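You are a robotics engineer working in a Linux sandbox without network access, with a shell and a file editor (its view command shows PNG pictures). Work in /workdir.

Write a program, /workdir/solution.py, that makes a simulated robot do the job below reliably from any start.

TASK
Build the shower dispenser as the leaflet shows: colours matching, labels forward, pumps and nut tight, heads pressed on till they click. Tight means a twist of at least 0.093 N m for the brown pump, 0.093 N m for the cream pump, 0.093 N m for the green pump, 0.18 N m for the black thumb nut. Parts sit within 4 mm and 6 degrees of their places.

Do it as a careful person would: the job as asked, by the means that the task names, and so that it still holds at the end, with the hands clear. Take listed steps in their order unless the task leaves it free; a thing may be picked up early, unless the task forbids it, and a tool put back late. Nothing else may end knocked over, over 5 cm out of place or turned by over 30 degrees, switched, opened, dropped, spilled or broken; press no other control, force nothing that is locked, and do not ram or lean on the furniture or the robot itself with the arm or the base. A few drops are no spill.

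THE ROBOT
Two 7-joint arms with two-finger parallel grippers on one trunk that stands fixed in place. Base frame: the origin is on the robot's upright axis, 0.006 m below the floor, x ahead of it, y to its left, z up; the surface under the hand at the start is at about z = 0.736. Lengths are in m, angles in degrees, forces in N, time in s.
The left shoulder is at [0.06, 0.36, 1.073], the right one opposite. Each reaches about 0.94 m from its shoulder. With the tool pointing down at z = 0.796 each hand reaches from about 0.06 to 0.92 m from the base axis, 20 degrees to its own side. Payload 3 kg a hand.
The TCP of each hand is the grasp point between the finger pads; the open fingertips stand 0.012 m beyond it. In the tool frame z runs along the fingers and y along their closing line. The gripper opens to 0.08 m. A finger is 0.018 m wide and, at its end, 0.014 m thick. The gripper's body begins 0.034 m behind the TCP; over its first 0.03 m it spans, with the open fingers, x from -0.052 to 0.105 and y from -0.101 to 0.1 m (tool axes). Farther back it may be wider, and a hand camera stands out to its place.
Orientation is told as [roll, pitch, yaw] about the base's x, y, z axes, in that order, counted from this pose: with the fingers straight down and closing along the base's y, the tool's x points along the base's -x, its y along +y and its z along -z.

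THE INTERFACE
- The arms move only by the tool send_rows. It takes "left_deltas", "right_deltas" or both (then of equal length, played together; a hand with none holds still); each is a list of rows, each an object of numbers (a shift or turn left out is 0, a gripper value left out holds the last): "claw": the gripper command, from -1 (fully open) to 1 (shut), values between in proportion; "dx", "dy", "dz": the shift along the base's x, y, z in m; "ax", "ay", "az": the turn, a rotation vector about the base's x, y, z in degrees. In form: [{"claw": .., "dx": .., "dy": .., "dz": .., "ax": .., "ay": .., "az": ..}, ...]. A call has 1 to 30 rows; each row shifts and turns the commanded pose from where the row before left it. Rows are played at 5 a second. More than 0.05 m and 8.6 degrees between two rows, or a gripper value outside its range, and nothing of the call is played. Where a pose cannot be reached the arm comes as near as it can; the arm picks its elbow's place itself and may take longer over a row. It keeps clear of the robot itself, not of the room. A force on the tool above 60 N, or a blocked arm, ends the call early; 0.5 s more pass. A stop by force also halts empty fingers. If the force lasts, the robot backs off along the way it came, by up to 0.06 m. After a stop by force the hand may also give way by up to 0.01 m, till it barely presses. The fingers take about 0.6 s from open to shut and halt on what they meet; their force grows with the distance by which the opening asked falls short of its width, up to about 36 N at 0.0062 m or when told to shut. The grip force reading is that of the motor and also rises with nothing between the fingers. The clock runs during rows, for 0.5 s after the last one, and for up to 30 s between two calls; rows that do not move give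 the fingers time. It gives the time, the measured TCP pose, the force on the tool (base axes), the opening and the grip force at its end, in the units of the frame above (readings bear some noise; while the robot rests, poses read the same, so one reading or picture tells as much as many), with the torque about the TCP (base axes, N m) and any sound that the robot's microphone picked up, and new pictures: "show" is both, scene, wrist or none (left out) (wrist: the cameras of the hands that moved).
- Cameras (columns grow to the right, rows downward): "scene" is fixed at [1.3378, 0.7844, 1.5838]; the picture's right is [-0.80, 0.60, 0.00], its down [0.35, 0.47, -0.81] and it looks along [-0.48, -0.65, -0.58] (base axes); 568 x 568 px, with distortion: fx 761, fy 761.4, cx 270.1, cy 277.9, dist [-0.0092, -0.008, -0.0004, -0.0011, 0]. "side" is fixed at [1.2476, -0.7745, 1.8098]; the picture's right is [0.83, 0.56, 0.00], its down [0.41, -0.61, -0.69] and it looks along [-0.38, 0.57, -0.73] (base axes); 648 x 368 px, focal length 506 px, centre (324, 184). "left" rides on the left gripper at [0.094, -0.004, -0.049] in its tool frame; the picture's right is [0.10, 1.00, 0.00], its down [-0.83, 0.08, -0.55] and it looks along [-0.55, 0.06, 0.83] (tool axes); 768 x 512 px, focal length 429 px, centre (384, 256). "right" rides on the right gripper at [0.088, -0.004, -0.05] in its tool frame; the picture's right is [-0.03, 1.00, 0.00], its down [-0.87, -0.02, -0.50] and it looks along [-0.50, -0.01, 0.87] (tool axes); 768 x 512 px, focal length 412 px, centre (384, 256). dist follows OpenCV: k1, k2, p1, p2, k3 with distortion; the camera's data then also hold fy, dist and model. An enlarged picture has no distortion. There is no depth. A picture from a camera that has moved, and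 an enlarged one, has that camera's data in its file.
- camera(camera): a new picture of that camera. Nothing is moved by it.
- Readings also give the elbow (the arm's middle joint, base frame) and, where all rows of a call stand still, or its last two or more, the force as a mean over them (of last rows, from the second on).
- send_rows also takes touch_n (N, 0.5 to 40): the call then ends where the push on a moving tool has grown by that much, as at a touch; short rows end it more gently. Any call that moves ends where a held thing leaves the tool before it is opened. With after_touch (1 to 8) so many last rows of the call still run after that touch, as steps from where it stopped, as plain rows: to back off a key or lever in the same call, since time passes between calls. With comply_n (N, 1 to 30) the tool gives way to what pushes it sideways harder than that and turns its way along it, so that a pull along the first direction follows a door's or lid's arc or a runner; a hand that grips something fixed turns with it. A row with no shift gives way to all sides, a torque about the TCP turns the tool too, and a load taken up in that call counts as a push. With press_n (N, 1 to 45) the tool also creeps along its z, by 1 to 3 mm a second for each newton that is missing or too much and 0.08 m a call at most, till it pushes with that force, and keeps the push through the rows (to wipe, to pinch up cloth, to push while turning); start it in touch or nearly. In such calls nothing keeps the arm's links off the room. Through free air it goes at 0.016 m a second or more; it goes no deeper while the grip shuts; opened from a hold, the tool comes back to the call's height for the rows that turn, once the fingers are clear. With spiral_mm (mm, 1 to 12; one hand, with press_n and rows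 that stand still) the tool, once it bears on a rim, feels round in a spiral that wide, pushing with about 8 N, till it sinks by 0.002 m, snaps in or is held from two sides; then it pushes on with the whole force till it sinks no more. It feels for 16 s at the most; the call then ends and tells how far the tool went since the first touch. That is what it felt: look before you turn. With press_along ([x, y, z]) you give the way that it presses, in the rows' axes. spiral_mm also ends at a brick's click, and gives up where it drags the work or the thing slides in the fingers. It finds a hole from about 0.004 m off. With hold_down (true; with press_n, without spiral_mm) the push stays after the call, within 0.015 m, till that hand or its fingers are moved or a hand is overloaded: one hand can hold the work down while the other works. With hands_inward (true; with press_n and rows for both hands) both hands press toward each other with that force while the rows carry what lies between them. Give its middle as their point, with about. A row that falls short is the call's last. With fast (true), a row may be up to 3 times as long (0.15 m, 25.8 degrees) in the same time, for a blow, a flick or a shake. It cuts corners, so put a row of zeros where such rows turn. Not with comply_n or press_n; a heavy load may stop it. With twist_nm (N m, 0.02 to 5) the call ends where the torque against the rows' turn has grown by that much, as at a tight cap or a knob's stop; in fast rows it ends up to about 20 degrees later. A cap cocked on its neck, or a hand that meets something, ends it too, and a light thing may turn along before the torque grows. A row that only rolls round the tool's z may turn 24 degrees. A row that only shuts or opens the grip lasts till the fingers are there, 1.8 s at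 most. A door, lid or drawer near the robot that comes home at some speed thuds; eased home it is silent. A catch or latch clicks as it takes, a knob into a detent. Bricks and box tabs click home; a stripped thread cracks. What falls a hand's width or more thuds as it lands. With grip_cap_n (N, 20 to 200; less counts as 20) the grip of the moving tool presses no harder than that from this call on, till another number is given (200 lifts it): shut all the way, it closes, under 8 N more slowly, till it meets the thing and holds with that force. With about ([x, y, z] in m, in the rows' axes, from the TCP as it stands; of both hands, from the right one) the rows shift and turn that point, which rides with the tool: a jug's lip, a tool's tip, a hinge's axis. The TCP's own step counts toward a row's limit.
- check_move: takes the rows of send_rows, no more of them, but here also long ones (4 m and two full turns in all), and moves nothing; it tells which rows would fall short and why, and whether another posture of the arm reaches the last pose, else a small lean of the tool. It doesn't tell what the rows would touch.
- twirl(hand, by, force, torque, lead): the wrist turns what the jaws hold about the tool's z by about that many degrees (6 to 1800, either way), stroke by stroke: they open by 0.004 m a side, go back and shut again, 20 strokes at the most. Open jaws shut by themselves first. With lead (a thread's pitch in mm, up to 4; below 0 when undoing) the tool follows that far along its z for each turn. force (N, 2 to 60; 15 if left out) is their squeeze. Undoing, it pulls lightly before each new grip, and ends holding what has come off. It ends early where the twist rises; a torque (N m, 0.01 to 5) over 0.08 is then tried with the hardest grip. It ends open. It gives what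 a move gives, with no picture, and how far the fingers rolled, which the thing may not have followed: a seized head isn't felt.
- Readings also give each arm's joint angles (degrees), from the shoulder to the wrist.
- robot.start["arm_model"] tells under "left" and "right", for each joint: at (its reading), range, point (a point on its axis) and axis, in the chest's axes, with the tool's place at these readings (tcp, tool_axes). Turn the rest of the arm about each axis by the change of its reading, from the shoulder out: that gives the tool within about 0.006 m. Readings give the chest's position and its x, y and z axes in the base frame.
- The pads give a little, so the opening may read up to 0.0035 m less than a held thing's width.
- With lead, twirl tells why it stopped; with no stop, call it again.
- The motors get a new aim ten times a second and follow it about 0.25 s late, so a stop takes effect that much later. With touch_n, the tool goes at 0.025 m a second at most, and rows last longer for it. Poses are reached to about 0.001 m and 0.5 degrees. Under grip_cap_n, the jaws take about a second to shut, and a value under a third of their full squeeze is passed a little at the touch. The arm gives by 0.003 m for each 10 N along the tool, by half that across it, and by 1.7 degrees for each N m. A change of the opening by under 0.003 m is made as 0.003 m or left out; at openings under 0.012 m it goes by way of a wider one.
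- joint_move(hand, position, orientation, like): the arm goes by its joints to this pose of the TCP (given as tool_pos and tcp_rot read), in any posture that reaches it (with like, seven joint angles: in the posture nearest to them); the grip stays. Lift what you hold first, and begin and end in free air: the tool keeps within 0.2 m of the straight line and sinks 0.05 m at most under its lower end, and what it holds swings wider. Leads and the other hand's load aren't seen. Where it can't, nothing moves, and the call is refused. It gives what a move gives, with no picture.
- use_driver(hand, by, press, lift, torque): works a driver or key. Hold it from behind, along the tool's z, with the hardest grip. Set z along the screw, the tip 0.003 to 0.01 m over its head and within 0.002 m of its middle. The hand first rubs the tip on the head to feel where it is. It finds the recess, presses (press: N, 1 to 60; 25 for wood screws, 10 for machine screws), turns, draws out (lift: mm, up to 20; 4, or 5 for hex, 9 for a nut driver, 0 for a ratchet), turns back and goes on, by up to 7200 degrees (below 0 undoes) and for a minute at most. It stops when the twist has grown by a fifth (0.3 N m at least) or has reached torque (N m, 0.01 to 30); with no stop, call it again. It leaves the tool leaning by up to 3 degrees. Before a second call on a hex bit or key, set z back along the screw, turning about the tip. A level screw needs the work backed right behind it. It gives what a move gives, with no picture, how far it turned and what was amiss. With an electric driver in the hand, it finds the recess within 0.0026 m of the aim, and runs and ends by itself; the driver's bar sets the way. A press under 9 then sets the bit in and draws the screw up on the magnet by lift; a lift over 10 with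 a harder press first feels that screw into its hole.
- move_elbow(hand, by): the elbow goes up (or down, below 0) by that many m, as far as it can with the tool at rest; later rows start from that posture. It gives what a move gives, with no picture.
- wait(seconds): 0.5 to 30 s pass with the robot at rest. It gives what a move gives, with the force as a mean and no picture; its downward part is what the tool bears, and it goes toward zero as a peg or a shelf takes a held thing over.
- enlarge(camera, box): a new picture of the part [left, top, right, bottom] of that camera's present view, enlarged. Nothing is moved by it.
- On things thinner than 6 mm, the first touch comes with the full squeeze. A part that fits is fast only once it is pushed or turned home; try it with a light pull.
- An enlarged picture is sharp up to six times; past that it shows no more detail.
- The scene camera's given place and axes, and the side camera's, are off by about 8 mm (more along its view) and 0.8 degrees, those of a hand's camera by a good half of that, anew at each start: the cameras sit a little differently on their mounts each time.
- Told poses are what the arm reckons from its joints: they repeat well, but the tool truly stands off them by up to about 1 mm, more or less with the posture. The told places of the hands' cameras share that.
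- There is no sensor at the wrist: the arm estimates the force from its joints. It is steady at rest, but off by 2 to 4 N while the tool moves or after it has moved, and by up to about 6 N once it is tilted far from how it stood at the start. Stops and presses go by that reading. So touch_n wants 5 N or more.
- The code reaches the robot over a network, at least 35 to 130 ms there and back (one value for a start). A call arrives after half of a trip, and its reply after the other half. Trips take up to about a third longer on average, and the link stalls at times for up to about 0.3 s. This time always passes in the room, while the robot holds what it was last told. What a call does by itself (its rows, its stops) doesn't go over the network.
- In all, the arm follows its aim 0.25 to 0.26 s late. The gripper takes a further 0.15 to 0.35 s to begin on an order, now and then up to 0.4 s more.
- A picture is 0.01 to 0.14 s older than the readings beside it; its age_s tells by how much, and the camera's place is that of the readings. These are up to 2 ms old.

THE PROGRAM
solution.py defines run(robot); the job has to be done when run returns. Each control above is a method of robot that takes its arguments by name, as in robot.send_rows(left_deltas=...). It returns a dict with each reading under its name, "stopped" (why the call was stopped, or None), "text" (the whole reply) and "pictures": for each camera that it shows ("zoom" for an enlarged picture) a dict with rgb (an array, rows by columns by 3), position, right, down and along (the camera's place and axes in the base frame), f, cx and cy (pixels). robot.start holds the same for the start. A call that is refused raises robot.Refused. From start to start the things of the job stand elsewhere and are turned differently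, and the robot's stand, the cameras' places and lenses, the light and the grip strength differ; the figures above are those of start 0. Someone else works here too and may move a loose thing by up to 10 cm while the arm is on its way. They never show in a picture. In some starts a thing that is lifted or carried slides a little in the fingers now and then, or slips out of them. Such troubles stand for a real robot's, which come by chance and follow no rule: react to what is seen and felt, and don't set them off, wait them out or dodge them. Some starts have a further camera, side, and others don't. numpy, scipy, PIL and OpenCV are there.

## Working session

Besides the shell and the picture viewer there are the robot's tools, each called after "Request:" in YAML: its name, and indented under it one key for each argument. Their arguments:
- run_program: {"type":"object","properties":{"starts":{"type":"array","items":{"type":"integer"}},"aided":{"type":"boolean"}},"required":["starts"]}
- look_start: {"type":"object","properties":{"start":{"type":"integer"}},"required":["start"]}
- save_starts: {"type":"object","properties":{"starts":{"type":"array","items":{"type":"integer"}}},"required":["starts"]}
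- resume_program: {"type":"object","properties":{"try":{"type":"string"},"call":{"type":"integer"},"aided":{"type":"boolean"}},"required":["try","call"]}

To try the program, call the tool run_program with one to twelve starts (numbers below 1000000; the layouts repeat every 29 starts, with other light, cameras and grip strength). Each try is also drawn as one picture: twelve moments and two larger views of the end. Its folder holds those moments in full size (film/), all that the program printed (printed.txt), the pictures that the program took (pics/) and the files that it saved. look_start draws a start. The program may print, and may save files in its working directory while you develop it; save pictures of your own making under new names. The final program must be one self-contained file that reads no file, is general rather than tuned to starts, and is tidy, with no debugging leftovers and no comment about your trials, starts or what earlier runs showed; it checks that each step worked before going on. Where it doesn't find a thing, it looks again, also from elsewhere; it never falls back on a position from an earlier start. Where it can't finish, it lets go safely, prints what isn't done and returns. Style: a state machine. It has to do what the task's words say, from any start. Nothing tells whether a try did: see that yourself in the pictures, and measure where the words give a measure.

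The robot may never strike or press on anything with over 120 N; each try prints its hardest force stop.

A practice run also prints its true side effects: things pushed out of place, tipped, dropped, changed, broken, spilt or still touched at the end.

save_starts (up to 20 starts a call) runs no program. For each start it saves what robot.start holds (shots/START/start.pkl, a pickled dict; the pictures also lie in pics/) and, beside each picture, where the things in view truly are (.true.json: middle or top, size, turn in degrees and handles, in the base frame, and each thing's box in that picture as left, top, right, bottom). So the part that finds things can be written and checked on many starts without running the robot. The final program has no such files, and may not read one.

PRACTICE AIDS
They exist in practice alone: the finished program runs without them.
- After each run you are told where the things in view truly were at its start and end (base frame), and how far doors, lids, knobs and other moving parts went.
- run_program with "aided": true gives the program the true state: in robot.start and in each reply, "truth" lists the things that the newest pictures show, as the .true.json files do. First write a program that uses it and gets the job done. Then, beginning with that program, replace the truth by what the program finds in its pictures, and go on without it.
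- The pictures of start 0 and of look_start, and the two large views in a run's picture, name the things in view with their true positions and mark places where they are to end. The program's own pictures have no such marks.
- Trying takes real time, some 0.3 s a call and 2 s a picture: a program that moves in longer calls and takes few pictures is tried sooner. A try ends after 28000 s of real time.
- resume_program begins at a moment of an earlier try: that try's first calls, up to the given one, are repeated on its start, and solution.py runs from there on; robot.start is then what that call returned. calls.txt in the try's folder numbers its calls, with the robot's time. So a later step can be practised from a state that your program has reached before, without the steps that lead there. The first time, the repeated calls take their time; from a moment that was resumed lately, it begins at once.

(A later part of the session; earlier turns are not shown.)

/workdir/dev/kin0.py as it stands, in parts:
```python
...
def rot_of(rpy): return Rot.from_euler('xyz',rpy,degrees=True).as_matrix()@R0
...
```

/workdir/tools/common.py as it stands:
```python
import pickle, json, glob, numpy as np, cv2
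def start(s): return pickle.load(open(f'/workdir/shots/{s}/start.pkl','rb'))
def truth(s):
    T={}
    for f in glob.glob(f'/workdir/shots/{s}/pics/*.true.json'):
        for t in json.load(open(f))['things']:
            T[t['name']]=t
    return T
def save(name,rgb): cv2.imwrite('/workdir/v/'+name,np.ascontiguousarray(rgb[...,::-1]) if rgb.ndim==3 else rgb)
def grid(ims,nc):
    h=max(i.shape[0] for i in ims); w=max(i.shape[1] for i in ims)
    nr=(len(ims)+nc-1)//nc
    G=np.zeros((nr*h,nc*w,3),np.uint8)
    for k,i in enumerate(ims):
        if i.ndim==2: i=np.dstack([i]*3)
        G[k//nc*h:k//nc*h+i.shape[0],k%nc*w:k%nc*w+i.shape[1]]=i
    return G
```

Request:
run_program:
  starts: [0]
  aided: true

```text
start 0: the program ran to its end; ended at 55 s after 39 calls; force stops 0; side effects: none; picture: runs/006_start0/film.png
truly, at the start (base frame, m): brown dispenser bottle middle [0.706, -0.244, 0.791], turned 164.0 degrees; cream dispenser bottle middle [0.661, -0.431, 0.759], turned -171.0 degrees; green dispenser bottle middle [0.763, -0.188, 0.791], turned -144.0 degrees; lock plate middle [0.885, -0.047, 0.753], turned -122.0 degrees; brown pump middle [0.794, 0.072, 0.76], turned -75.0 degrees; cream pump middle [0.581, 0.054, 0.751], turned 37.0 degrees; green pump middle [0.597, 0.198, 0.76], turned -72.0 degrees; black thumb nut middle [0.88, 0.155, 0.744], turned -157.0 degrees; brown pump head middle [0.71, 0.221, 0.754], turned -96.0 degrees; cream pump head middle [0.724, 0.287, 0.754], turned -102.0 degrees; green pump head middle [0.727, 0.145, 0.754], turned 70.0 degrees; shower dispenser leaflet middle [0.452, -0.058, 0.86], turned 96.0 degrees; dispenser holder middle [0.709, -0.029, 0.805], turned 96.0 degrees; dispenser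 work board middle [0.739, -0.026, 0.775], turned 96.0 degrees
truly, at the end (base frame, m): brown dispenser bottle middle [0.706, -0.244, 0.791], turned 164.0 degrees; cream dispenser bottle middle [0.661, -0.431, 0.759], turned -171.0 degrees; green dispenser bottle middle [0.763, -0.188, 0.791], turned -144.0 degrees; lock plate middle [0.885, -0.047, 0.753], turned -122.0 degrees; brown pump middle [0.794, 0.072, 0.76], turned -75.0 degrees; cream pump middle [0.581, 0.054, 0.751], turned 37.0 degrees; green pump middle [0.597, 0.198, 0.76], turned -72.0 degrees; black thumb nut middle [0.88, 0.155, 0.744], turned -157.0 degrees; brown pump head middle [0.71, 0.221, 0.754], turned -96.0 degrees; cream pump head middle [0.724, 0.287, 0.754], turned -102.0 degrees; green pump head middle [0.727, 0.145, 0.754], turned 70.0 degrees; dispenser holder middle [0.709, -0.029, 0.805], turned 96.0 degrees; dispenser work board middle [0.739, -0.026, 0.775], turned 96.0 degrees; shower dispenser leaflet middle [0.452, -0.058, 0.86], turned 96.0 degrees
.5817, -0.4276, 1.1642]
right_tcp_rot: [0.0, 0.0, 0.0]
right_ft_force: [-0.2, 0.1, -0.2]
right_mean force: [-0.2, 0.17, -0.19]
right_ft_torque: [-0.12, -0.08, -0.16]
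right_gripper_width: 0.08
right_grip_force: 0.1
right_joint angles: [0.8, -6.6, -7.8, 112.3, -0.9, 74.2, -6.7]
right_elbow: [0.1051, -0.3709, 1.3959]
left joints allow a turn about the tool's z of: [310.0, -70.0]
chest position: [-0.0001, -0.0001, 1.0731]
chest axes: [[1.0, 0.0, 0.0], [0.0, 1.0, 0.0], [0.0, 0.0, 1.0]]
left [0.444 0.265 1.004] 17.6 None [30.1, -23.8, -21.7, 154.0, 10.4, 46.1, -92.7] [-0.2  0.   0.1 -0.1  0.2  0.2 -0.3] fk [-0.1 -0.1 -0. ] err [0.1 0.1 0.5] move 2.9
left [0.605 0.134 1.118] 19.9 None [6.2, 8.4, 15.8, 100.7, 2.8, 75.3, -134.5] [-0.9  0.1  0.9 -0.3 -0.3  0.3  0.2] fk [-0.5  0.3 -0.7] err [-0.1  0.6  0.7] move 1.3
left [0.666 0.366 0.952] 22.3 None [-19.8, 20.8, 17.0, 109.6, 11.8, 55.1, -116.4] [-0.5 -0.1  0.2  0.2  0.2  0.  -0.4] fk [ 0.5 -0.8  0.7] err [-0.8  1.2  0.1] move 1.2
pic 0.6 zoom 0.5 (512, 768, 3)
left [0.704 0.465 1.1  ] 26.3 None [-7.5, 23.9, -1.8, 79.7, -0.4, 84.9, -14.7] [ 0.2  0.  -0.3  0.1  0.1 -0.  -0.1] fk [-0.3 -0.6  0.2] err [-0.5  0.  -0.3] move 2.0
right [ 0.504 -0.367  1.009] 29.8 None [8.5, -10.0, -15.7, 139.1, 19.8, 58.2, -120.0] [ 4.  -0.2 -3.8  0.1 -0.9 -0.4  0.7] fk [0.  0.1 0.1] err [ 0.2  0.5 -0.3] move 1.8
right [ 0.679 -0.545  1.045] 33.0 None [-10.6, 24.3, -6.4, 87.3, -0.3, 78.0, -18.1] [-0.8  0.1  0.9 -0.1 -0.3 -0.1  0.2] fk [-0.4  0.2  0.5] err [ 0.3 -0.   0.2] move 1.7
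right [ 0.725 -0.463  1.034] 36.0 None [4.3, 24.3, -15.6, 91.6, 6.6, 64.9, 75.6] [-1.8 -0.1  2.2 -0.2 -0.8  0.2  0.6] fk [-0.2 -0.6 -0.1] err [-0.   0.  -0.3] move 1.7
right [ 0.644 -0.426  0.958] 38.8 None [-3.1, 18.9, -3.3, 108.7, -0.2, 62.1, -7.7] [-0.1  0.1  0.1 -0.2  0.1  0.2 -0.1] fk [-0.4 -0.4 -0.3] err [ 0.  -0.1  0.1] move 1.5
pic 0.7 zoom 0.5 (512, 768, 3)
right [ 0.741 -0.112  0.943] 42.3 None [33.1, 40.3, -13.1, 80.0, -7.8, 61.5, 95.2] [-0.5 -0.2  0.6  0.3 -0.4 -0.1  0.2] fk [ 0.1  0.1 -0. ] err [-0.7 -0.2 -0.3] move 1.8
pic 0.6 zoom 0.6 (512, 768, 3)
right [ 0.725 -0.167  0.943] 49.0 None [-113.7, -69.5, 102.8, 79.5, 51.8, 82.3, 91.3] [ 0.  -0.1 -0.1  0.1  0.2  0.1 -0.1] fk [-0.  -0.2  0.5] err [-0.6 -0.  -0.1] move 3.9
pic 0.8 zoom 0.6 (512, 768, 3)
right [ 0.767 -0.084  0.979] 55.2 None [6.9, 49.6, 23.0, 59.7, -13.0, 75.8, -115.5] [ 0.3  0.  -0.4 -0.2  0.2  0.1  0. ] fk [-0.3  0.5 -0.2] err [-0.2  0.5 -0.3] move 3.4
pic 0.9 zoom 0.6 (512, 768, 3)
```

```bash
cd /workdir && python3 -c "
import sys; sys.path.insert(0,'tools'); sys.path.insert(0,'dev')
from common import *
from kin0 import *
L=pickle.load(open('runs/006_start0/log.pkl','rb'))
ims=[]
for i,(h,r,c) in enumerate(L):
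    k=list(c['pictures'])[0]; p=c['pictures'][k]; im=p['rgb'].copy(); cv2.putText(im,f'{i} {k}',(5,20),0,0.7,(255,0,255),2)
    if h=='scene':
        R=rot_of(r['left_tcp_rot']); P=np.array(r['left_tool_pos'])
        def pr(x):
            d=P+R@np.array(x)-p['position']; z=d@p['along']; return (int(round(p['cx']+p['f']*(d@p['right'])/z)),int(round(p['cy']+p['f']*(d@p['down'])/z)))
        st=0.02 if i in (0,2) else 0.01
        for a in np.arange(-0.12,0.121,st):
            for z in np.arange(-0.2,0.021,st):
                cv2.circle(im,pr([a,0,z] if i<2 else [0,a,z]),1 if abs(a)+abs(z)>1e-6 else 3,(255,0,255),-1)
    ims.append(im)
print(len(ims))
save('a.png',grid(ims[:5]+[cv2.resize(ims[5],None,fx=.73,fy=.73)],3))
save('b.png',grid([cv2.resize(ims[i],None,fx=.66,fy=.66,interpolation=cv2.INTER_AREA) for i in range(6,len(ims))],3))
"
```

```text
22
```

View /workdir/v/a.png

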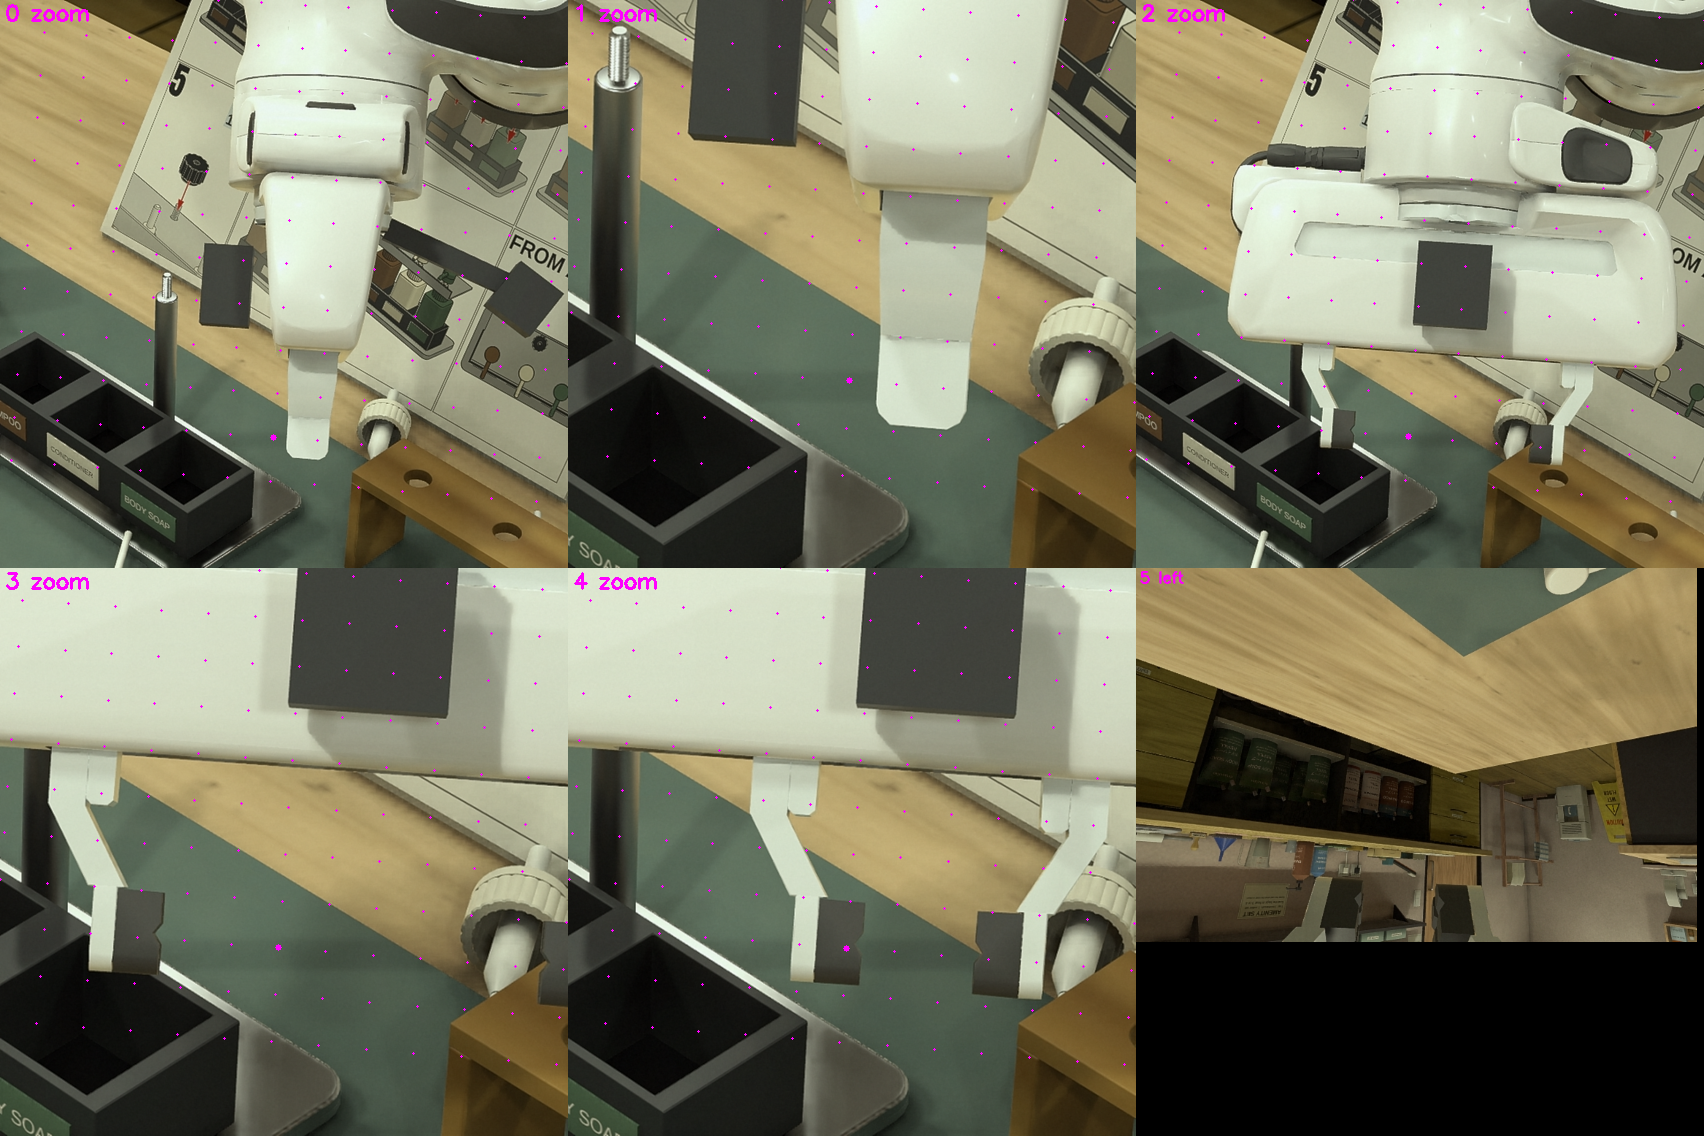

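View /workdir/v/b.png

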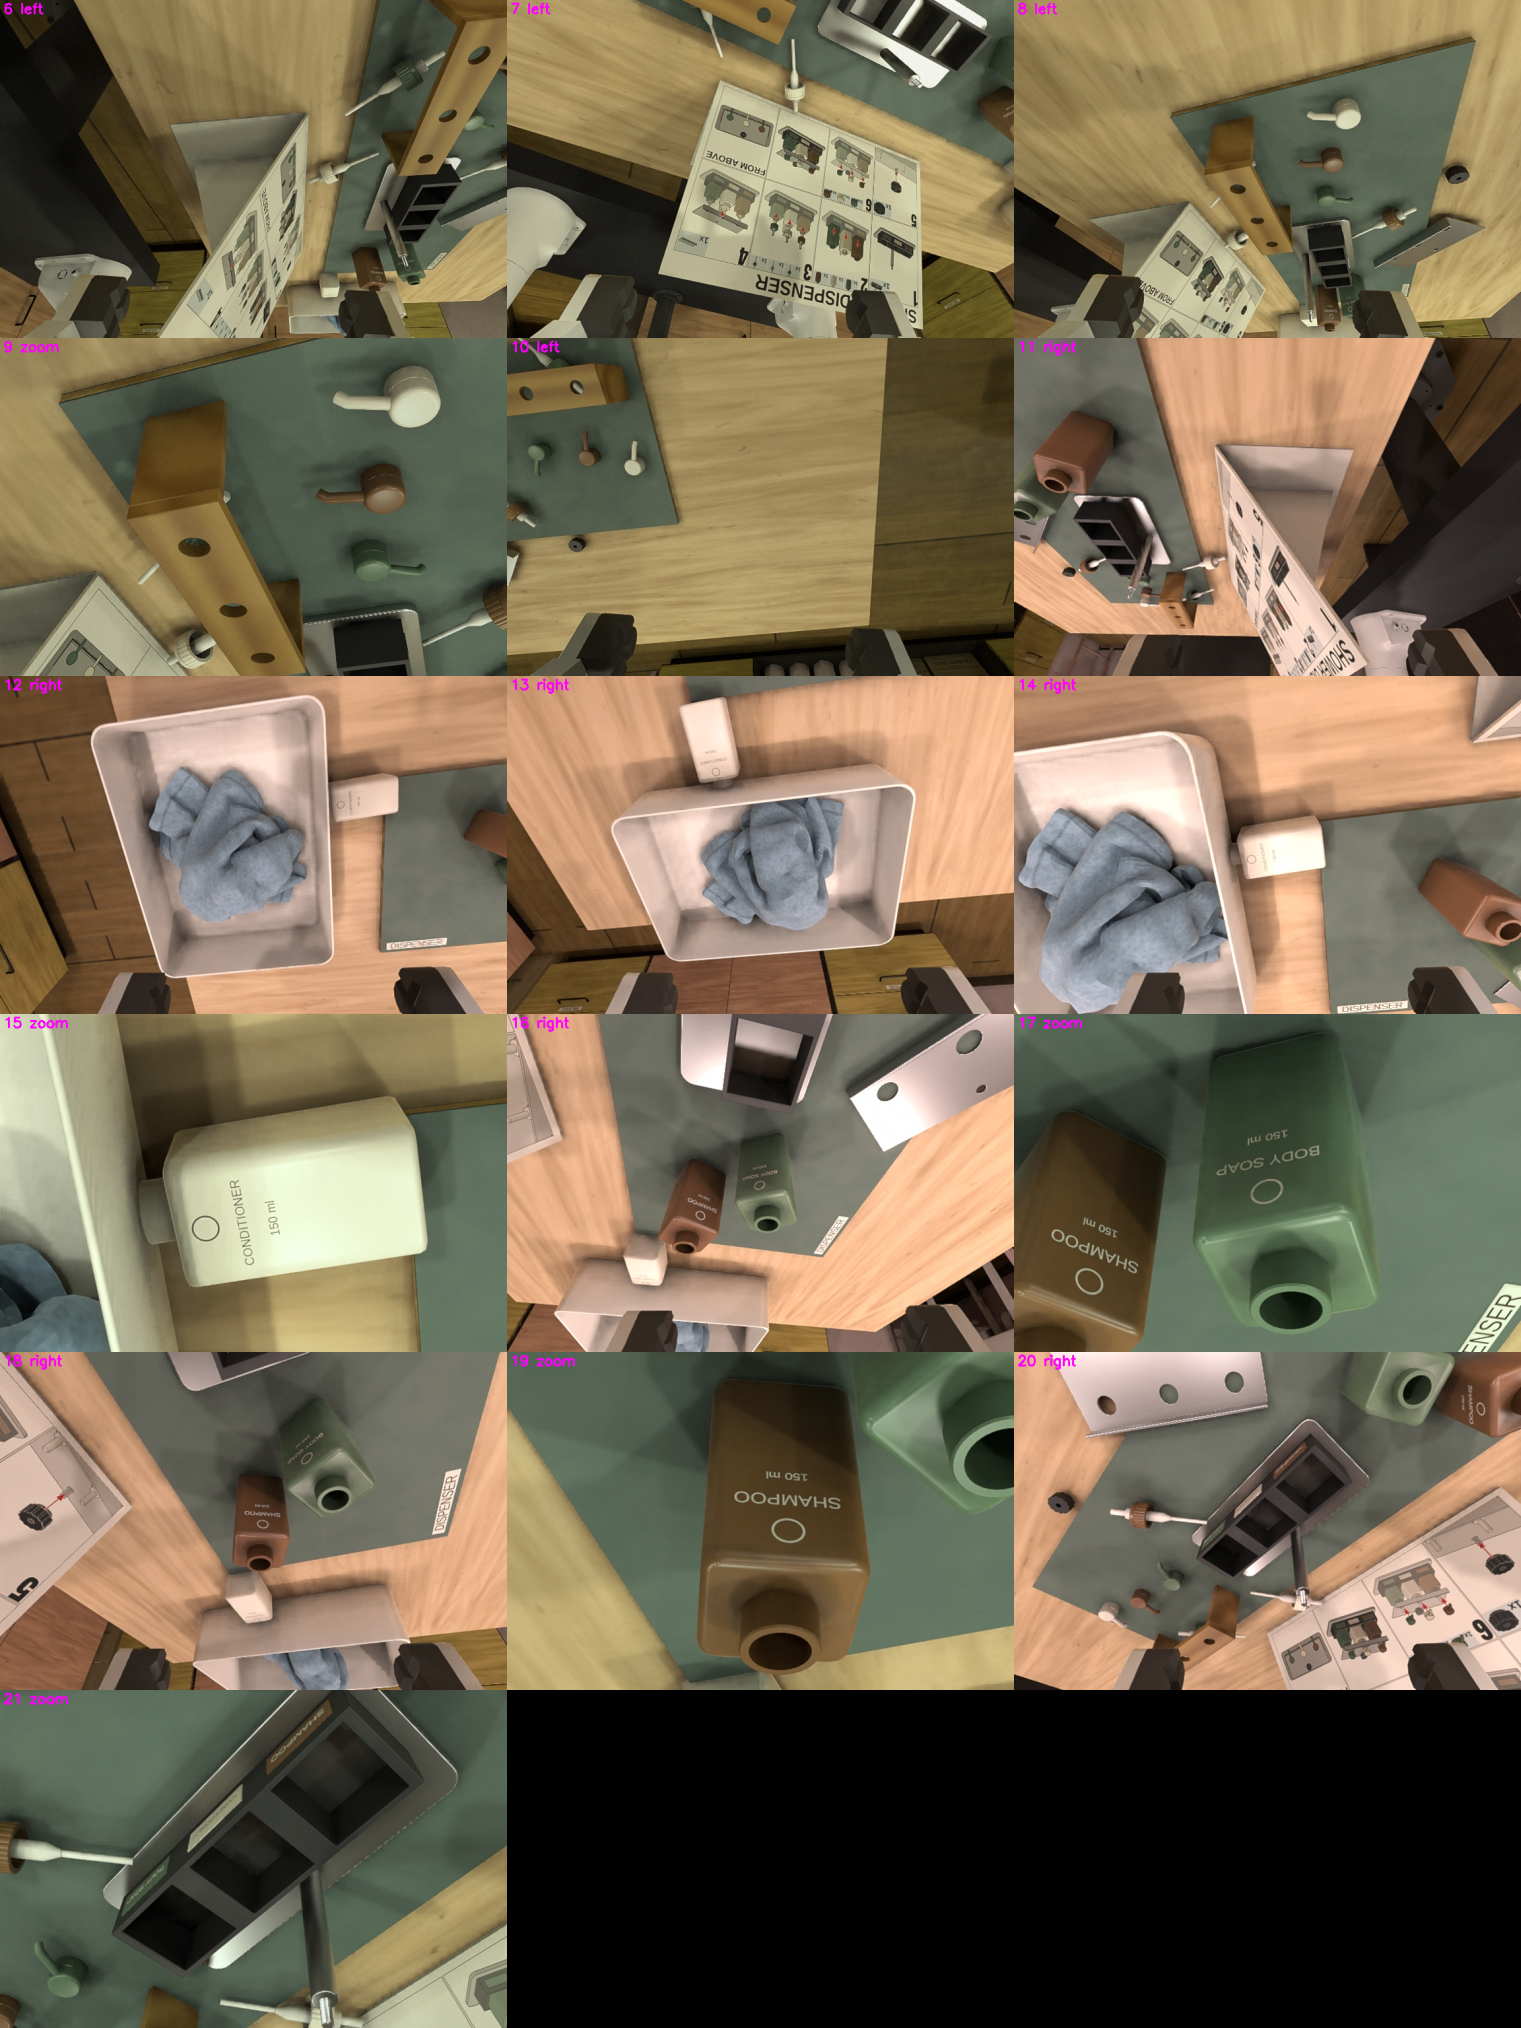

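```bash
mkdir -p /workdir/src && cd /workdir
cat > src/a_geometry.py <<'EOF'
import itertools

import cv2
import numpy as np
from scipy import ndimage
from scipy.spatial import ConvexHull, cKDTree
from scipy.spatial.transform import Rotation

MM = 0.001
X, Y, Z = np.eye(3)
HANDS = ("left", "right")
COLOURS = ("brown", "cream", "green")


# ---------------------------------------------------------------- poses

def unit(v):
    v = np.asarray(v, float)
    return v / np.maximum(np.linalg.norm(v, axis=-1, keepdims=True), 1e-12)


def norm(v):
    return np.linalg.norm(v, axis=-1)


def angle(a, b):
    """The angle between directions, in degrees."""
    return np.degrees(np.arccos(np.clip((unit(a) * unit(b)).sum(-1), -1, 1)))


def pose(rotation=np.eye(3), position=(0, 0, 0)):
    rotation, position = np.asarray(rotation), np.asarray(position)
    out = np.zeros(np.broadcast_shapes(rotation.shape[:-2], position.shape[:-1]) + (4, 4))
    out[..., :3, :3], out[..., :3, 3], out[..., 3, 3] = rotation, position, 1
    return out


def shift(vector):
    return pose(position=vector)


def turn(axis, degrees):
    vector = np.radians(np.asarray(degrees, float))[..., None] * unit(axis)
    return pose(Rotation.from_rotvec(vector).as_matrix())


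def about(point, motion):
    """The same motion, taken about this point instead of the origin."""
    return shift(point) @ motion @ shift(-np.asarray(point))


def swing(a, b):
    """The shortest turn that takes direction a to direction b."""
    axis = np.cross(a, b)
    return turn(axis if norm(axis) > 1e-9 else np.cross(a, [0.3, 0.5, 0.7]), angle(a, b))


def frame(z, y, position=(0, 0, 0)):
    """A pose with this z axis and its y axis as near to y as can be."""
    z, x = np.broadcast_arrays(unit(z), unit(np.cross(y, z)))
    return pose(np.stack([x, np.cross(z, x), z], -1), position)


def inverse(T):
    back = np.swapaxes(T[..., :3, :3], -1, -2)
    return pose(back, -(back @ T[..., :3, 3:])[..., 0])


def apply(T, points):
    points = np.asarray(points, float)
    if points.ndim == 1:
        return T[..., :3, :3] @ points + T[..., :3, 3]
    return points @ np.swapaxes(T[..., :3, :3], -1, -2) + T[..., None, :3, 3]


def nudged(T, step):
    """T shifted by step[:3] and turned about its own origin by the rotation vector step[3:]."""
    step = np.asarray(step)
    return pose(Rotation.from_rotvec(step[..., 3:6]).as_matrix() @ T[..., :3, :3], T[..., :3, 3] + step[..., :3])


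def difference(A, B):
    """The step with which nudged() takes A to B."""
    spin = Rotation.from_matrix(B[..., :3, :3] @ np.swapaxes(A[..., :3, :3], -1, -2)).as_rotvec()
    return np.concatenate([B[..., :3, 3] - A[..., :3, 3], spin], -1)


def line(A, B, metres, degrees):
    """Poses on the straight way from A (left out) to B, at most so far apart."""
    step = difference(A, B)
    count = int(max(norm(step[:3]) / metres, np.degrees(norm(step[3:])) / degrees)) + 1
    return nudged(A, np.linspace(0, 1, count + 1)[1:, None] * step)


def tilt(T):
    return angle(T[..., :3, 2], Z)


def heading(direction):
    return np.degrees(np.arctan2(direction[..., 1], direction[..., 0]))


def compass(degrees):
    a = np.radians(degrees)
    return np.stack([np.cos(a), np.sin(a), np.zeros_like(a)], -1)


def wrap(degrees, period=360):
    return (degrees + period / 2) % period - period / 2


# ---------------------------------------------------------------- shapes

def box(xs, ys, zs):
    return np.array(list(itertools.product(xs, ys, zs)), float)


def ring(radius, z, x=0.0, y=0.0, sides=32):
    return radius * compass(np.arange(sides) * 360 / sides) + [x, y, z]


def lathe(profile, x=0.0, y=0.0, sides=32):
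    return np.vstack([ring(radius, z, x, y, sides) for radius, z in profile])


def oblong(half_x, half_y, z, radius=0.0, x=0.0, y=0.0):
    """The outline of a level rectangle with rounded corners."""
    arcs = []
    for k, (sx, sy) in enumerate([(1, 1), (-1, 1), (-1, -1), (1, -1)]):
        arc = radius * compass(90 * k + np.linspace(0, 90, 5 if radius else 1))
        arcs.append(arc + [x + sx * (half_x - radius), y + sy * (half_y - radius), z])
    return np.vstack(arcs)


class Shape:
    """Convex solids, given by their corners, and outlines drawn on their faces (holes, print).

    Sizes come in millimetres and are multiplied by scale. The shape keeps samples of its edges,
    to be compared with pictures, and of its skin, to keep the robot clear of it.
    """

    def __init__(self, solids, marks=(), scale=1.0, spacing=2.0, grain=2.5):
        self.solids, self.planes, self.grain = [], [], grain * MM
        self._triangles, self._skin = [], None
        edges = []
        for corners in solids:
            edges += self._add_solid(np.asarray(corners) * MM * scale)
        for outline, normal in marks:
            outline = np.asarray(outline) * MM * scale
            edges += [(a, b, normal, normal, True) for a, b in zip(outline, np.roll(outline, 1, 0))]
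        self._sample_edges(edges, spacing * MM * scale)
        self.corners = np.vstack(self.solids)
        self.middle = (self.corners.min(0) + self.corners.max(0)) / 2
        self.radius = norm(self.corners - self.middle).max()

    def _add_solid(self, corners):
        hull = ConvexHull(corners)
        self.solids.append(corners[hull.vertices])
        self.planes.append(np.unique(hull.equations.round(6), axis=0))
        self._triangles += list(corners[hull.simplices])
        normals, edges = hull.equations[:, :3], {}
        for face, (triangle, neighbours) in enumerate(zip(hull.simplices, hull.neighbors)):
            for k, other in enumerate(neighbours):
                bend = normals[face] @ normals[other]
                if face < other and bend < 0.99999:
                    a, b = sorted((triangle[k - 1], triangle[k - 2]))
                    edges[a, b] = (corners[a], corners[b], normals[face], normals[other], bend < 0.5)
        return [edges[key] for key in sorted(edges)]

    def _sample_edges(self, edges, spacing):
        a, b, one, two, sharp = (np.array(column) for column in zip(*edges))
        counts = np.maximum(np.round(norm(b - a) / spacing), 1).astype(int)
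        edge = np.repeat(np.arange(len(a)), counts)
        along = np.concatenate([(np.arange(n) + 0.5) / n for n in counts])
        points = a[edge] + along[:, None] * (b - a)[edge]
        bare = np.ones(len(points), bool)
        for out, back in ((one[edge], two[edge]), (two[edge], one[edge])):
            probe = points + 0.2 * MM * out - 0.05 * MM * back
            for planes in self.planes:
                bare &= (probe @ planes[:, :3].T + planes[:, 3]).max(1) > 0
        edge = edge[bare]
        self.points, self.tangents, self.sharp = points[bare], unit(b - a)[edge], sharp[edge]
        self.one, self.two = one[edge], two[edge]
        self.lengths = (norm(b - a) / counts / spacing)[edge]

    @property
    def skin(self):
        if self._skin is None:
            points = []
            for triangle in self._triangles:
                sides = norm(np.roll(triangle, 1, 0) - np.roll(triangle, 2, 0))
                tip, a, b = np.roll(triangle, -sides.argmin(), 0)
                base = np.linspace(a, b, int(1.5 * sides.min() / self.grain) + 2)
                points.append(np.linspace(base, tip, int(1.5 * sides.max() / self.grain) + 2).reshape(-1, 3))
            points = np.vstack([self.corners, self.points[self.sharp]] + points)
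            self._skin = points[np.unique(np.round(points / self.grain), axis=0, return_index=True)[1]]
        return self._skin

    def outline(self, eye):
        """Which edge samples show from eye, leaving aside what hides them, and which are on the silhouette."""
        sight = eye - self.points
        one, two = (self.one * sight).sum(1) > 0, (self.two * sight).sum(1) > 0
        return (one != two) | (self.sharp & one), one != two

    def hides(self, points, eye, swell=0.0):
        """Which points this shape, grown by swell, hides from eye."""
        sight = eye - points
        reach = norm(sight)
        sight = sight / reach[:, None]
        hidden = np.zeros(len(points), bool)
        for corners, planes in zip(self.solids, self.planes):
            middle = corners.mean(0)
            near = ~hidden & (norm(np.cross(middle - points, sight)) < norm(corners - middle).max() + 2 * swell)
            if near.any():
                height = points[near] @ planes[:, :3].T + planes[:, 3] - swell + 0.05 * MM
                rate = sight[near] @ planes[:, :3].T + 1e-12
                crossing = -height / rate
                enter = np.where(rate < 0, crossing, 0).max(1).clip(0)
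                leave = np.where(rate > 0, crossing, np.inf).min(1)
                hidden[near] = enter < np.minimum(leave, reach[near])
        return hidden


class Body:
    """A shape at a place."""

    def __init__(self, shape, place=None):
        self.shape, self.pose = shape, place

    @property
    def middle(self):
        return apply(self.pose, self.shape.middle)

    def hides(self, points, eye, swell=0.0):
        if norm(np.cross(self.middle - eye, unit(points - eye))).min(initial=9) > self.shape.radius + swell:
            return np.zeros(len(points), bool)
        back = inverse(self.pose)
        return self.shape.hides(apply(back, points), apply(back, eye), swell)
EOF
cat > dev/dims.py <<'EOF'
# offline: fit the dimensions of all things together with the cameras
import sys,pickle; sys.path[:0]=['/workdir/src','/workdir/tools','/workdir/dev']
from a_geometry import *
from common import *
def fixture(d,s=1):
    px=[-d['pitch'],0,d['pitch']]; py=d['py']
    solids=[box((-345,345),(-170,110),(-d['bt'],0)),
      np.vstack([oblong(d['hx'],d['hy'],z,d['hr']) for z in (0,d['hz'])]),
      box((-d['bx'],d['bx']),(py-d['by'],py+d['by']),(d['hz'],d['bz'])),
      lathe([(d['pr'],d['hz']),(d['pr'],d['pz'])],0,d['posty']),
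      lathe([(d['sr'],d['pz']),(d['sr'],d['sz']-0.8),(d['sr']-0.8,d['sz'])],0,d['posty'],16),
      box((d['rx']-d['rl'],d['rx']+d['rl']),(d['ry']-d['rw'],d['ry']+d['rw']),(d['rz0'],d['rz'])),
      box((d['rx']-d['rl'],d['rx']-d['rl']+d['leg']),(d['ry']-d['rw'],d['ry']+d['rw']),(0,d['rz0'])),
      box((d['rx']+d['rl'],d['rx']+d['rl']-d['leg']),(d['ry']-d['rw'],d['ry']+d['rw']),(0,d['rz0']))]
    marks=[(oblong(d['pk'],d['pky'],d['bz'],0,x,py),Z) for x in px]+[(ring(d['rh'],d['rz'],d['rx']+k*d['rp'],d['ry']),Z) for k in (-1,0,1)]
    return solids,marks
FIX=dict(pitch=62,py=-14,bt=8.5,hx=102.5,hy=51.3,hr=10,hz=3,bx=91,by=27,bz=33,pr=6.5,pz=105,posty=33,sr=3,sz=119,rx=240,ry=65,rl=88,rw=21,rz=69,rz0=61,leg=7,pk=23.5,pky=23.5,rh=7.2,rp=59)
def bottle(d):
    h=d['h'];w=d['w'];r=d['r'];e=d['e'];b=d['b']
    body=np.vstack([oblong(w-i,w-i,z,max(r-i,.3)) for i,z in ((b,0),(b*.29,b*.29),(0,b),(0,h-e),(e*.29,h-e*.29),(e,h))])
    return [body,lathe([(d['nr'],h),(d['nr'],d['top'])])],[(ring(d['bore'],d['top']),Z)]
BOT=dict(h=80,w=22.4,r=4,e=3,b=3,nr=11,top=91.3,bore=8)
def pump(d):
    return [lathe([(d['cr'],0),(d['cr'],d['ch']-1.2),(d['cr']-1.2,d['ch'])]),lathe([(d['br'],d['ch']),(d['br'],d['bh']-.6),(d['br']-.6,d['bh'])],sides=24),lathe([(d['sr'],d['bh']),(d['sr'],d['sh']-.5),(d['sr']-.5,d['sh'])],sides=16),
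      lathe([(d['dr'],0),(d['dr'],-d['d1']),(d['tr']+.3,-d['d2'])],sides=24),lathe([(d['tr'],-d['d2']),(d['tr'],-d['d3'])],sides=16)],[]
PUMP=dict(cr=14.8,ch=16,br=6.5,bh=24,sr=3.1,sh=41,dr=5.6,d1=14,d2=23,tr=2,d3=67)
def rod(a,b,r,n=12):
    a,b=np.array(a,float),np.array(b,float)
    return apply(frame(b-a,X,a),lathe([(r,0),(r,norm(b-a))],sides=n))
def head(d):
    r,h,e=d['r'],d['h'],d['e']
    return [lathe([(r,0),(r,h-e),(r-.13*e,h-.5*e),(r-.5*e,h-.13*e),(r-e,h)]),rod((0,-r+1,d['z0']),(0,-d['y1'],d['z1']),d['nr']),rod((0,-d['y1']+.8,d['z1']+.3),(0,-d['y2'],d['z2']),d['nr2'])],[]
HEAD=dict(r=12,h=18.7,e=3,z0=14,y1=33,z1=14,nr=3,nr2=2.8,y2=37,z2=10)
def nut(d): return [lathe([(d['r'],0),(d['r'],d['h'])])],[(ring(d['hole'],d['h'],sides=12),Z),(ring(d['hole'],0,sides=12),-Z)]
NUT=dict(r=11.6,h=15,hole=2.8)
def plate(d):
    t=d['t']
    return [box((-d['l'],d['l']),(-d['f']+d['lt'],d['b']),(0,t)),box((-d['l'],d['l']),(-d['f'],-d['f']+d['lt']),(0,d['h']))],[(ring(d['hr'],t,k*d['pitch']),Z) for k in (-1,0,1)]+[(ring(d['sr'],t,0,d['sy'],16),Z)]
PLATE=dict(t=2,l=88.6,f=22.5,lt=2,b=60,h=16,hr=8.6,pitch=62,sr=3.7,sy=47)
def leaflet(d):
    w=d['w']
    sheet=np.array([[x,y,z] for x in (-w,w) for y,z in ((-d['f'],d['z0']),(-d['f']+3,0.1),(d['ty'],d['h']),(d['ty']+3,d['h']-1.5))])
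    return [sheet,box((-w,w),(-d['f']+3,d['b']),(0,2))],[]
LEAF=dict(w=195.5,f=89.5,z0=2,ty=55,h=247,b=89.5)
def tub(d):
    return [np.vstack([oblong(d['x']-d['tp'],d['y']-d['tp'],0,d['r']),oblong(d['x'],d['y'],d['h'],d['r'])])],[(oblong(d['x']-d['t'],d['y']-d['t'],d['h'],d['r']-d['t']),Z)]
TUB=dict(x=150,y=110,h=84,r=20,tp=5,t=3)
class View:
    def __init__(s,p,h):
        s.h=h; s.rgb=p['rgb']; s.f=p['f']; s.c=np.array([p['cx'],p['cy']])-0.5
        s.told=pose(Rotation.from_matrix(np.array([p['right'],p['down'],p['along']]).T).as_matrix(),p['position']); s.pose=s.told
        im=cv2.GaussianBlur(s.rgb.astype(np.float32),(0,0),0.7)
        s.gx=cv2.Scharr(im,-1,1,0)/32; s.gy=cv2.Scharr(im,-1,0,1)/32
    def project(s,P):
        c=apply(inverse(s.pose),P); return s.c+s.f*c[:,:2]/np.maximum(c[:,2:],1e-3)
    def match(s,uv,n,R):
        o=np.arange(-R-1,R+1.01,0.5); P=(uv[:,None]+o[None,:,None]*n[:,None]).astype(np.float32)
        gx=cv2.remap(s.gx,P,None,cv2.INTER_CUBIC); gy=cv2.remap(s.gy,P,None,cv2.INTER_CUBIC)
        gn=norm(gx*n[:,None,:1]+gy*n[:,None,1:]); gt=norm(-gx*n[:,None,1:]+gy*n[:,None,:1])
        m=gn[:,1:-1]; pk=(m>=gn[:,:-2])&(m>gn[:,2:])&(m>2*gt[:,1:-1])
        sc=pk*m/(m+6)*np.exp(-.5*(o[1:-1]/(0.7*R))**2); k=sc.argmax(1); i=np.arange(len(k))
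        a,b,c=gn[i,k],gn[i,k+1],gn[i,k+2]
        return o[k+1]+0.5*np.clip(.5*(a-c)/np.minimum(a-2*b+c,-1e-6),-.5,.5),(sc[i,k]>0)*b**2/(b**2+16)
def contour(b,v,bodies):
    eye=v.pose[:3,3]; sh=b.shape
    i=np.flatnonzero(sh.outline(apply(inverse(b.pose),eye))[0]); P=apply(b.pose,sh.points[i]); uv=v.project(P)
    ok=(uv>6).all(1)&(uv[:,0]<v.rgb.shape[1]-6)&(uv[:,1]<(v.rgb.shape[0]-6 if v.f>500 else 410))&(apply(inverse(v.pose),P)[:,2]>0.05)
    i,P=i[ok],P[ok]
    for o in bodies:
        k=~o.hides(P,eye,0 if o is b or o.name=='fix' else 0.001); i,P=i[k],P[k]
    uv=v.project(P); t=unit(v.project(P+1e-4*sh.tangents[i]@b.pose[:3,:3].T)-uv)
    return i,P,uv,np.c_[t[:,1],-t[:,0]]
if __name__=='__main__':
    S=1.004
    views=[]
    for f in ('runs/005_start0/log.pkl','runs/006_start0/log.pkl'):
        L=pickle.load(open('/workdir/'+f,'rb'))
        for j,(h,r,c) in enumerate(L):
            if h!='scene' and not ('005' in f and j>24) and not ('006' in f and j==5):
                v=View(list(c['pictures'].values())[0],h); v.key=r['clock']+len(L)*1000; v.q=r[h+'_joint angles']; views.append(v)
    T=truth(0)
    def tp(n,dz,off=(0,0,0),dyaw=0):
        t=T[n]; return shift([*t['centre'][:2],t['foot_top_z'][0]+dz])@turn(Z,t['yaw']+dyaw)@shift(np.array(off)*MM)
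    kinds=dict(fix=(fixture,FIX,4),bottle=(bottle,BOT,2),pump=(pump,PUMP,1.5),head=(head,HEAD,1.5),nut=(nut,NUT,2),plate=(plate,PLATE,3),leaf=(leaflet,LEAF,8),tub=(tub,TUB,8))
    def lying(n,hd): return shift(T[n]['centre'])@frame(compass(hd),Z)@shift([0,0,0.013])
    B=[('fix',tp('dispenser holder',0)),('bottle',tp('brown dispenser bottle',0)),('bottle',tp('green dispenser bottle',0)),('nut',tp('black thumb nut',0)),('plate',tp('lock plate',0,(0,-19,0))),
       ('head',tp('brown pump head',0,(0,13.5,0))),('head',tp('cream pump head',0,(0,13.5,0))),('head',tp('green pump head',0,(0,13.5,0))),('leaf',tp('shower dispenser leaflet',0)),
       ('pump',lying('brown pump',41)),('pump',lying('cream pump',-140)),('tub',shift([.722,-.587,.736])@turn(Z,-173))]
    bodies=[]
    for k,P in B:
        b=Body(None,P); b.name=k; bodies.append(b)
    cam={h:np.eye(4) for h in HANDS}; keys=sorted({v.key for v in views}); dv={k:np.zeros(6) for k in keys}
    fixed={('plate','t'),('leaf','z0')}
    def verts(k,d):
        so,ma=kinds[k][0](d); return np.vstack(so+[m[0] for m in ma])*MM*S
    for it,R in enumerate([7,7,6,5,4,3,3,2,2,1.5,1.2,1,1,.8,.8,.8]):
        shapes={k:Shape(*f(d),scale=S,spacing=sp) for k,(f,d,sp) in kinds.items()}
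        # derivative of each sample: interpolate between the two vertices on its edge
        D={}
        for k,(f,d,sp) in kinds.items():
            V=verts(k,d); sh=shapes[k]; rel=V[None]-sh.points[:,None]; al=(rel*sh.tangents[:,None]).sum(2); off=norm(rel-al[...,None]*sh.tangents[:,None])>1e-7
            ia=np.where(off|(al<=0),9,al).argmin(1); ib=np.where(off|(al>=0),9,-al).argmin(1); r=np.arange(len(ia)); w=(-al[r,ib]/(al[r,ia]-al[r,ib]))[:,None]
            D[k]={}
            for n in d:
                dV=(verts(k,{**d,n:d[n]+0.01})-V)/0.01; D[k][n]=w*dV[ia]+(1-w)*dV[ib]
        col={}; n=0; sig=[]; cur=[]
        def add(key,s,c=None):
            global n
            col[key]=n; n+=len(s); sig.extend(s); cur.extend(np.zeros(len(s)) if c is None else c)
        for h in HANDS: add(h,[.005]*3+[.01]*3)
        for k in keys: add(k,[.0004 if it>3 else 1e-6]*3+[.0008 if it>3 else 1e-6]*3,dv[k])
        for j,b in enumerate(bodies):
            b.shape=shapes[b.name]; add(j,[.003,.003,.003 if b.name in('fix','pump') else 1e-7]+([.05]*3 if b.name=='pump' else [1e-7,1e-7,.05]))
        for k,(f,d,sp) in kinds.items():
            for m in d: add((k,m),[1e-6 if (k,m) in fixed or it<1 else 0.4])
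        H=np.diag(1/np.array(sig)**2); g=-H@np.array(cur); res=[]
        for v in views:
            v.pose=nudged(v.told@cam[v.h],dv[v.key]); v.draw=[]
            for j,b in enumerate(bodies):
                i,P,uv,nr=contour(b,v,bodies)
                if len(i)<5: continue
                c=apply(inverse(v.pose),P); ppm=v.f/np.median(c[:,2])*MM; Rp=max(R*ppm*(2 if b.name in('leaf','tub') else 1),2)
                o,w=v.match(uv,nr,round(Rp)); w=w/(1+(o/(0.3*Rp))**2)**2*np.minimum(b.shape.lengths[i],1)/(0.3*Rp+.3)**2
                v.draw.append((uv,o)); res+=list(o[w>0]/ppm)
                gc=v.f/c[:,2:]*np.c_[nr,-(nr*c[:,:2]).sum(1)/c[:,2]]; gw=gc@v.pose[:3,:3].T
                J=np.zeros((len(i),n))
                J[:,col[v.h]:col[v.h]+6]=-np.c_[gc,np.cross(c,gc)]
                J[:,col[v.key]:col[v.key]+6]=-np.c_[gw,np.cross(P-v.pose[:3,3],gw)]
                J[:,col[j]:col[j]+6]=np.c_[gw,np.cross(P-b.pose[:3,3],gw)]
                if b.name not in('fix','pump'): J[:,col[0]+2]=gw[:,2]
                for m in D[b.name]: J[:,col[b.name,m]]=((D[b.name][m][i]@b.pose[:3,:3].T)*gw).sum(1)
                H+=J.T@(J*w[:,None]); g+=J.T@(w*o)
        x=np.linalg.solve(H,g)
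        for h in HANDS: cam[h]=cam[h]@nudged(np.eye(4),x[col[h]:col[h]+6])
        for k in keys: dv[k]=dv[k]+x[col[k]:col[k]+6]
        for k,(f,d,sp) in kinds.items():
            for m in d: d[m]+=x[col[k,m]]
        for j,b in enumerate(bodies):
            b.pose=nudged(b.pose,x[col[j]:col[j]+6])
            if b.name not in('fix','pump'): b.pose[2,3]=bodies[0].pose[2,3]-(FIX['bt']*MM*S if b.name in('nut','leaf','tub') else 0)
        print(it,np.median(np.abs(res)).round(3),end='; ')
    print()
    for k,(f,d,sp) in kinds.items(): print(k,{m:round(float(v),2) for m,v in d.items()})
    for h in HANDS: print(h,(difference(np.eye(4),cam[h])*[1e3,1e3,1e3,57.3,57.3,57.3]).round(2))
    for k in keys: print([v.h for v in views if v.key==k][0][0],(dv[k]*[1e3,1e3,1e3,57.3,57.3,57.3]).round(2))
    for b in bodies: print(b.name,b.middle.round(4),b.pose[2,3].round(4),heading(b.pose[:3,0]).round(1),tilt(b.pose).round(1))
    ims=[]
    for j in (3,5,7,9,13,20,24,25,32):
        v=views[j]; im=v.rgb.copy()
        for uv,o in v.draw:
            for p in uv: cv2.circle(im,tuple((p*16).round().astype(int).tolist()),12,(255,0,255),-1,cv2.LINE_AA,4)
        ims.append(cv2.resize(im,None,fx=.8,fy=.8,interpolation=cv2.INTER_AREA))
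    save('a.png',grid(ims,3))
EOF
time python3 dev/dims.py
```

```text
0 2.605; 1 2.431; 2 1.959; 3 1.574; 4 1.255; 5 0.98; 6 0.936; 7 0.717; 8 0.7; 9 0.627; 10 0.592; 11 0.568; 12 0.564; 13 0.54; 14 0.533; 15 0.529; 
fix {'pitch': 62.85, 'py': -14.19, 'bt': 8.46, 'hx': 102.52, 'hy': 50.91, 'hr': 10.11, 'hz': 3.33, 'bx': 91.86, 'by': 26.54, 'bz': 33.88, 'pr': 5.69, 'pz': 104.46, 'posty': 32.65, 'sr': 2.74, 'sz': 119.19, 'rx': 241.0, 'ry': 63.43, 'rl': 88.04, 'rw': 21.53, 'rz': 67.64, 'rz0': 56.02, 'leg': 7.73, 'pk': 23.65, 'pky': 24.57, 'rh': 7.54, 'rp': 59.78}
bottle {'h': 81.3, 'w': 21.68, 'r': 3.12, 'e': 3.92, 'b': 1.67, 'nr': 11.32, 'top': 92.35, 'bore': 8.72}
pump {'cr': 13.88, 'ch': 16.5, 'br': 6.55, 'bh': 23.68, 'sr': 3.24, 'sh': 41.96, 'dr': 5.57, 'd1': 13.25, 'd2': 22.83, 'tr': 1.86, 'd3': 66.7}
head {'r': 11.98, 'h': 18.49, 'e': 2.74, 'z0': 13.8, 'y1': 34.22, 'z1': 13.02, 'nr': 2.12, 'nr2': 1.86, 'y2': 35.72, 'z2': 9.49}
nut {'r': 11.77, 'h': 14.96, 'hole': 3.08}
plate {'t': 2.0, 'l': 88.62, 'f': 21.98, 'lt': 0.25, 'b': 60.18, 'h': 15.0, 'hr': 8.95, 'pitch': 62.08, 'sr': 3.49, 'sy': 47.51}
leaf {'w': 194.65, 'f': 87.85, 'z0': 2.0, 'ty': 53.47, 'h': 247.89, 'b': 89.39}
tub {'x': 149.77, 'y': 110.18, 'h': 80.62, 'r': 19.54, 'tp': 5.81, 't': -0.01}
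left [-0.15 -2.55 -1.7   0.22  0.07 -0.01]
right [-3.73  0.84 -1.71  0.3   0.29  0.01]
l [-0.17 -0.18 -0.2   0.02 -0.01 -0.04]
l [-0.16 -0.29 -0.47  0.03 -0.01  0.04]
l [ 0.1   0.54  0.49  0.02 -0.02  0.05]
l [ 0.54  0.05 -0.22  0.02 -0.05  0.04]
r [-0.24 -0.05  0.16  0.03 -0.02  0.06]
r [ 0.43  0.22 -0.17  0.01 -0.02  0.01]
r [ 0.08 -0.43  0.22 -0.03  0.01  0.03]
r [-0.42  0.14  0.11  0.01  0.01 -0.02]
r [-0.23 -0.08 -0.33  0.01  0.01  0.  ]
r [-0.19  0.16 -0.44  0.04  0.    0.  ]
r [-0.17 -0.02  0.43  0.04  0.01  0.01]
l [ 0.41  0.55 -0.22  0.02 -0.06  0.08]
l [0.25 0.83 0.19 0.06 0.04 0.02]
l [ 0.   -0.43 -0.46 -0.05  0.11  0.07]
l [-0.23  0.05  0.29 -0.01  0.   -0.06]
l [ 0.18  0.17  0.09 -0.07  0.01 -0.09]
l [-0.03  0.11  0.53  0.04  0.05  0.01]
l [ 0.08 -0.22  0.28  0.    0.02 -0.04]
l [-0.23 -0.04  0.05  0.01 -0.06 -0.01]
l [-0.29 -0.05 -0.03  0.    0.02 -0.01]
l [-0.26 -0.25 -0.46  0.04  0.06 -0.01]
r [ 0.21 -0.21 -0.22 -0.03 -0.03 -0.02]
r [ 0.05  0.1  -0.18  0.01 -0.01 -0.01]
r [ 0.26 -0.36  0.52 -0.02 -0.02  0.02]
r [ 0.2  -0.56  0.07 -0.    0.02 -0.04]
r [-0.17  0.28 -0.03 -0.04  0.05 -0.03]
fix [ 0.738  -0.0254  0.8011] 0.7455 96.2 0.0
bottle [ 0.7047 -0.2438  0.7918] 0.7455 163.9 0.0
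bottle [ 0.763  -0.1885  0.7918] 0.7455 -143.1 0.0
nut [0.8791 0.1564 0.7445] 0.737 -153.8 0.0
plate [ 0.8842 -0.0458  0.753 ] 0.7455 -121.0 0.0
head [0.7099 0.2217 0.7548] 0.7455 -97.5 0.0
head [0.7241 0.2874 0.7548] 0.7455 -104.5 0.0
head [0.7265 0.1458 0.7548] 0.7455 72.0 0.0
leaf [ 0.4506 -0.0577  0.8614] 0.737 96.5 0.0
pump [0.7933 0.072  0.7593] 0.7594 131.5 89.7
pump [0.5803 0.0546 0.7503] 0.7505 -51.3 89.1
tub [ 0.716  -0.5898  0.7775] 0.737 -172.6 0.0
real	0m19.819s
user	0m34.997s
sys	0m0.978s
```

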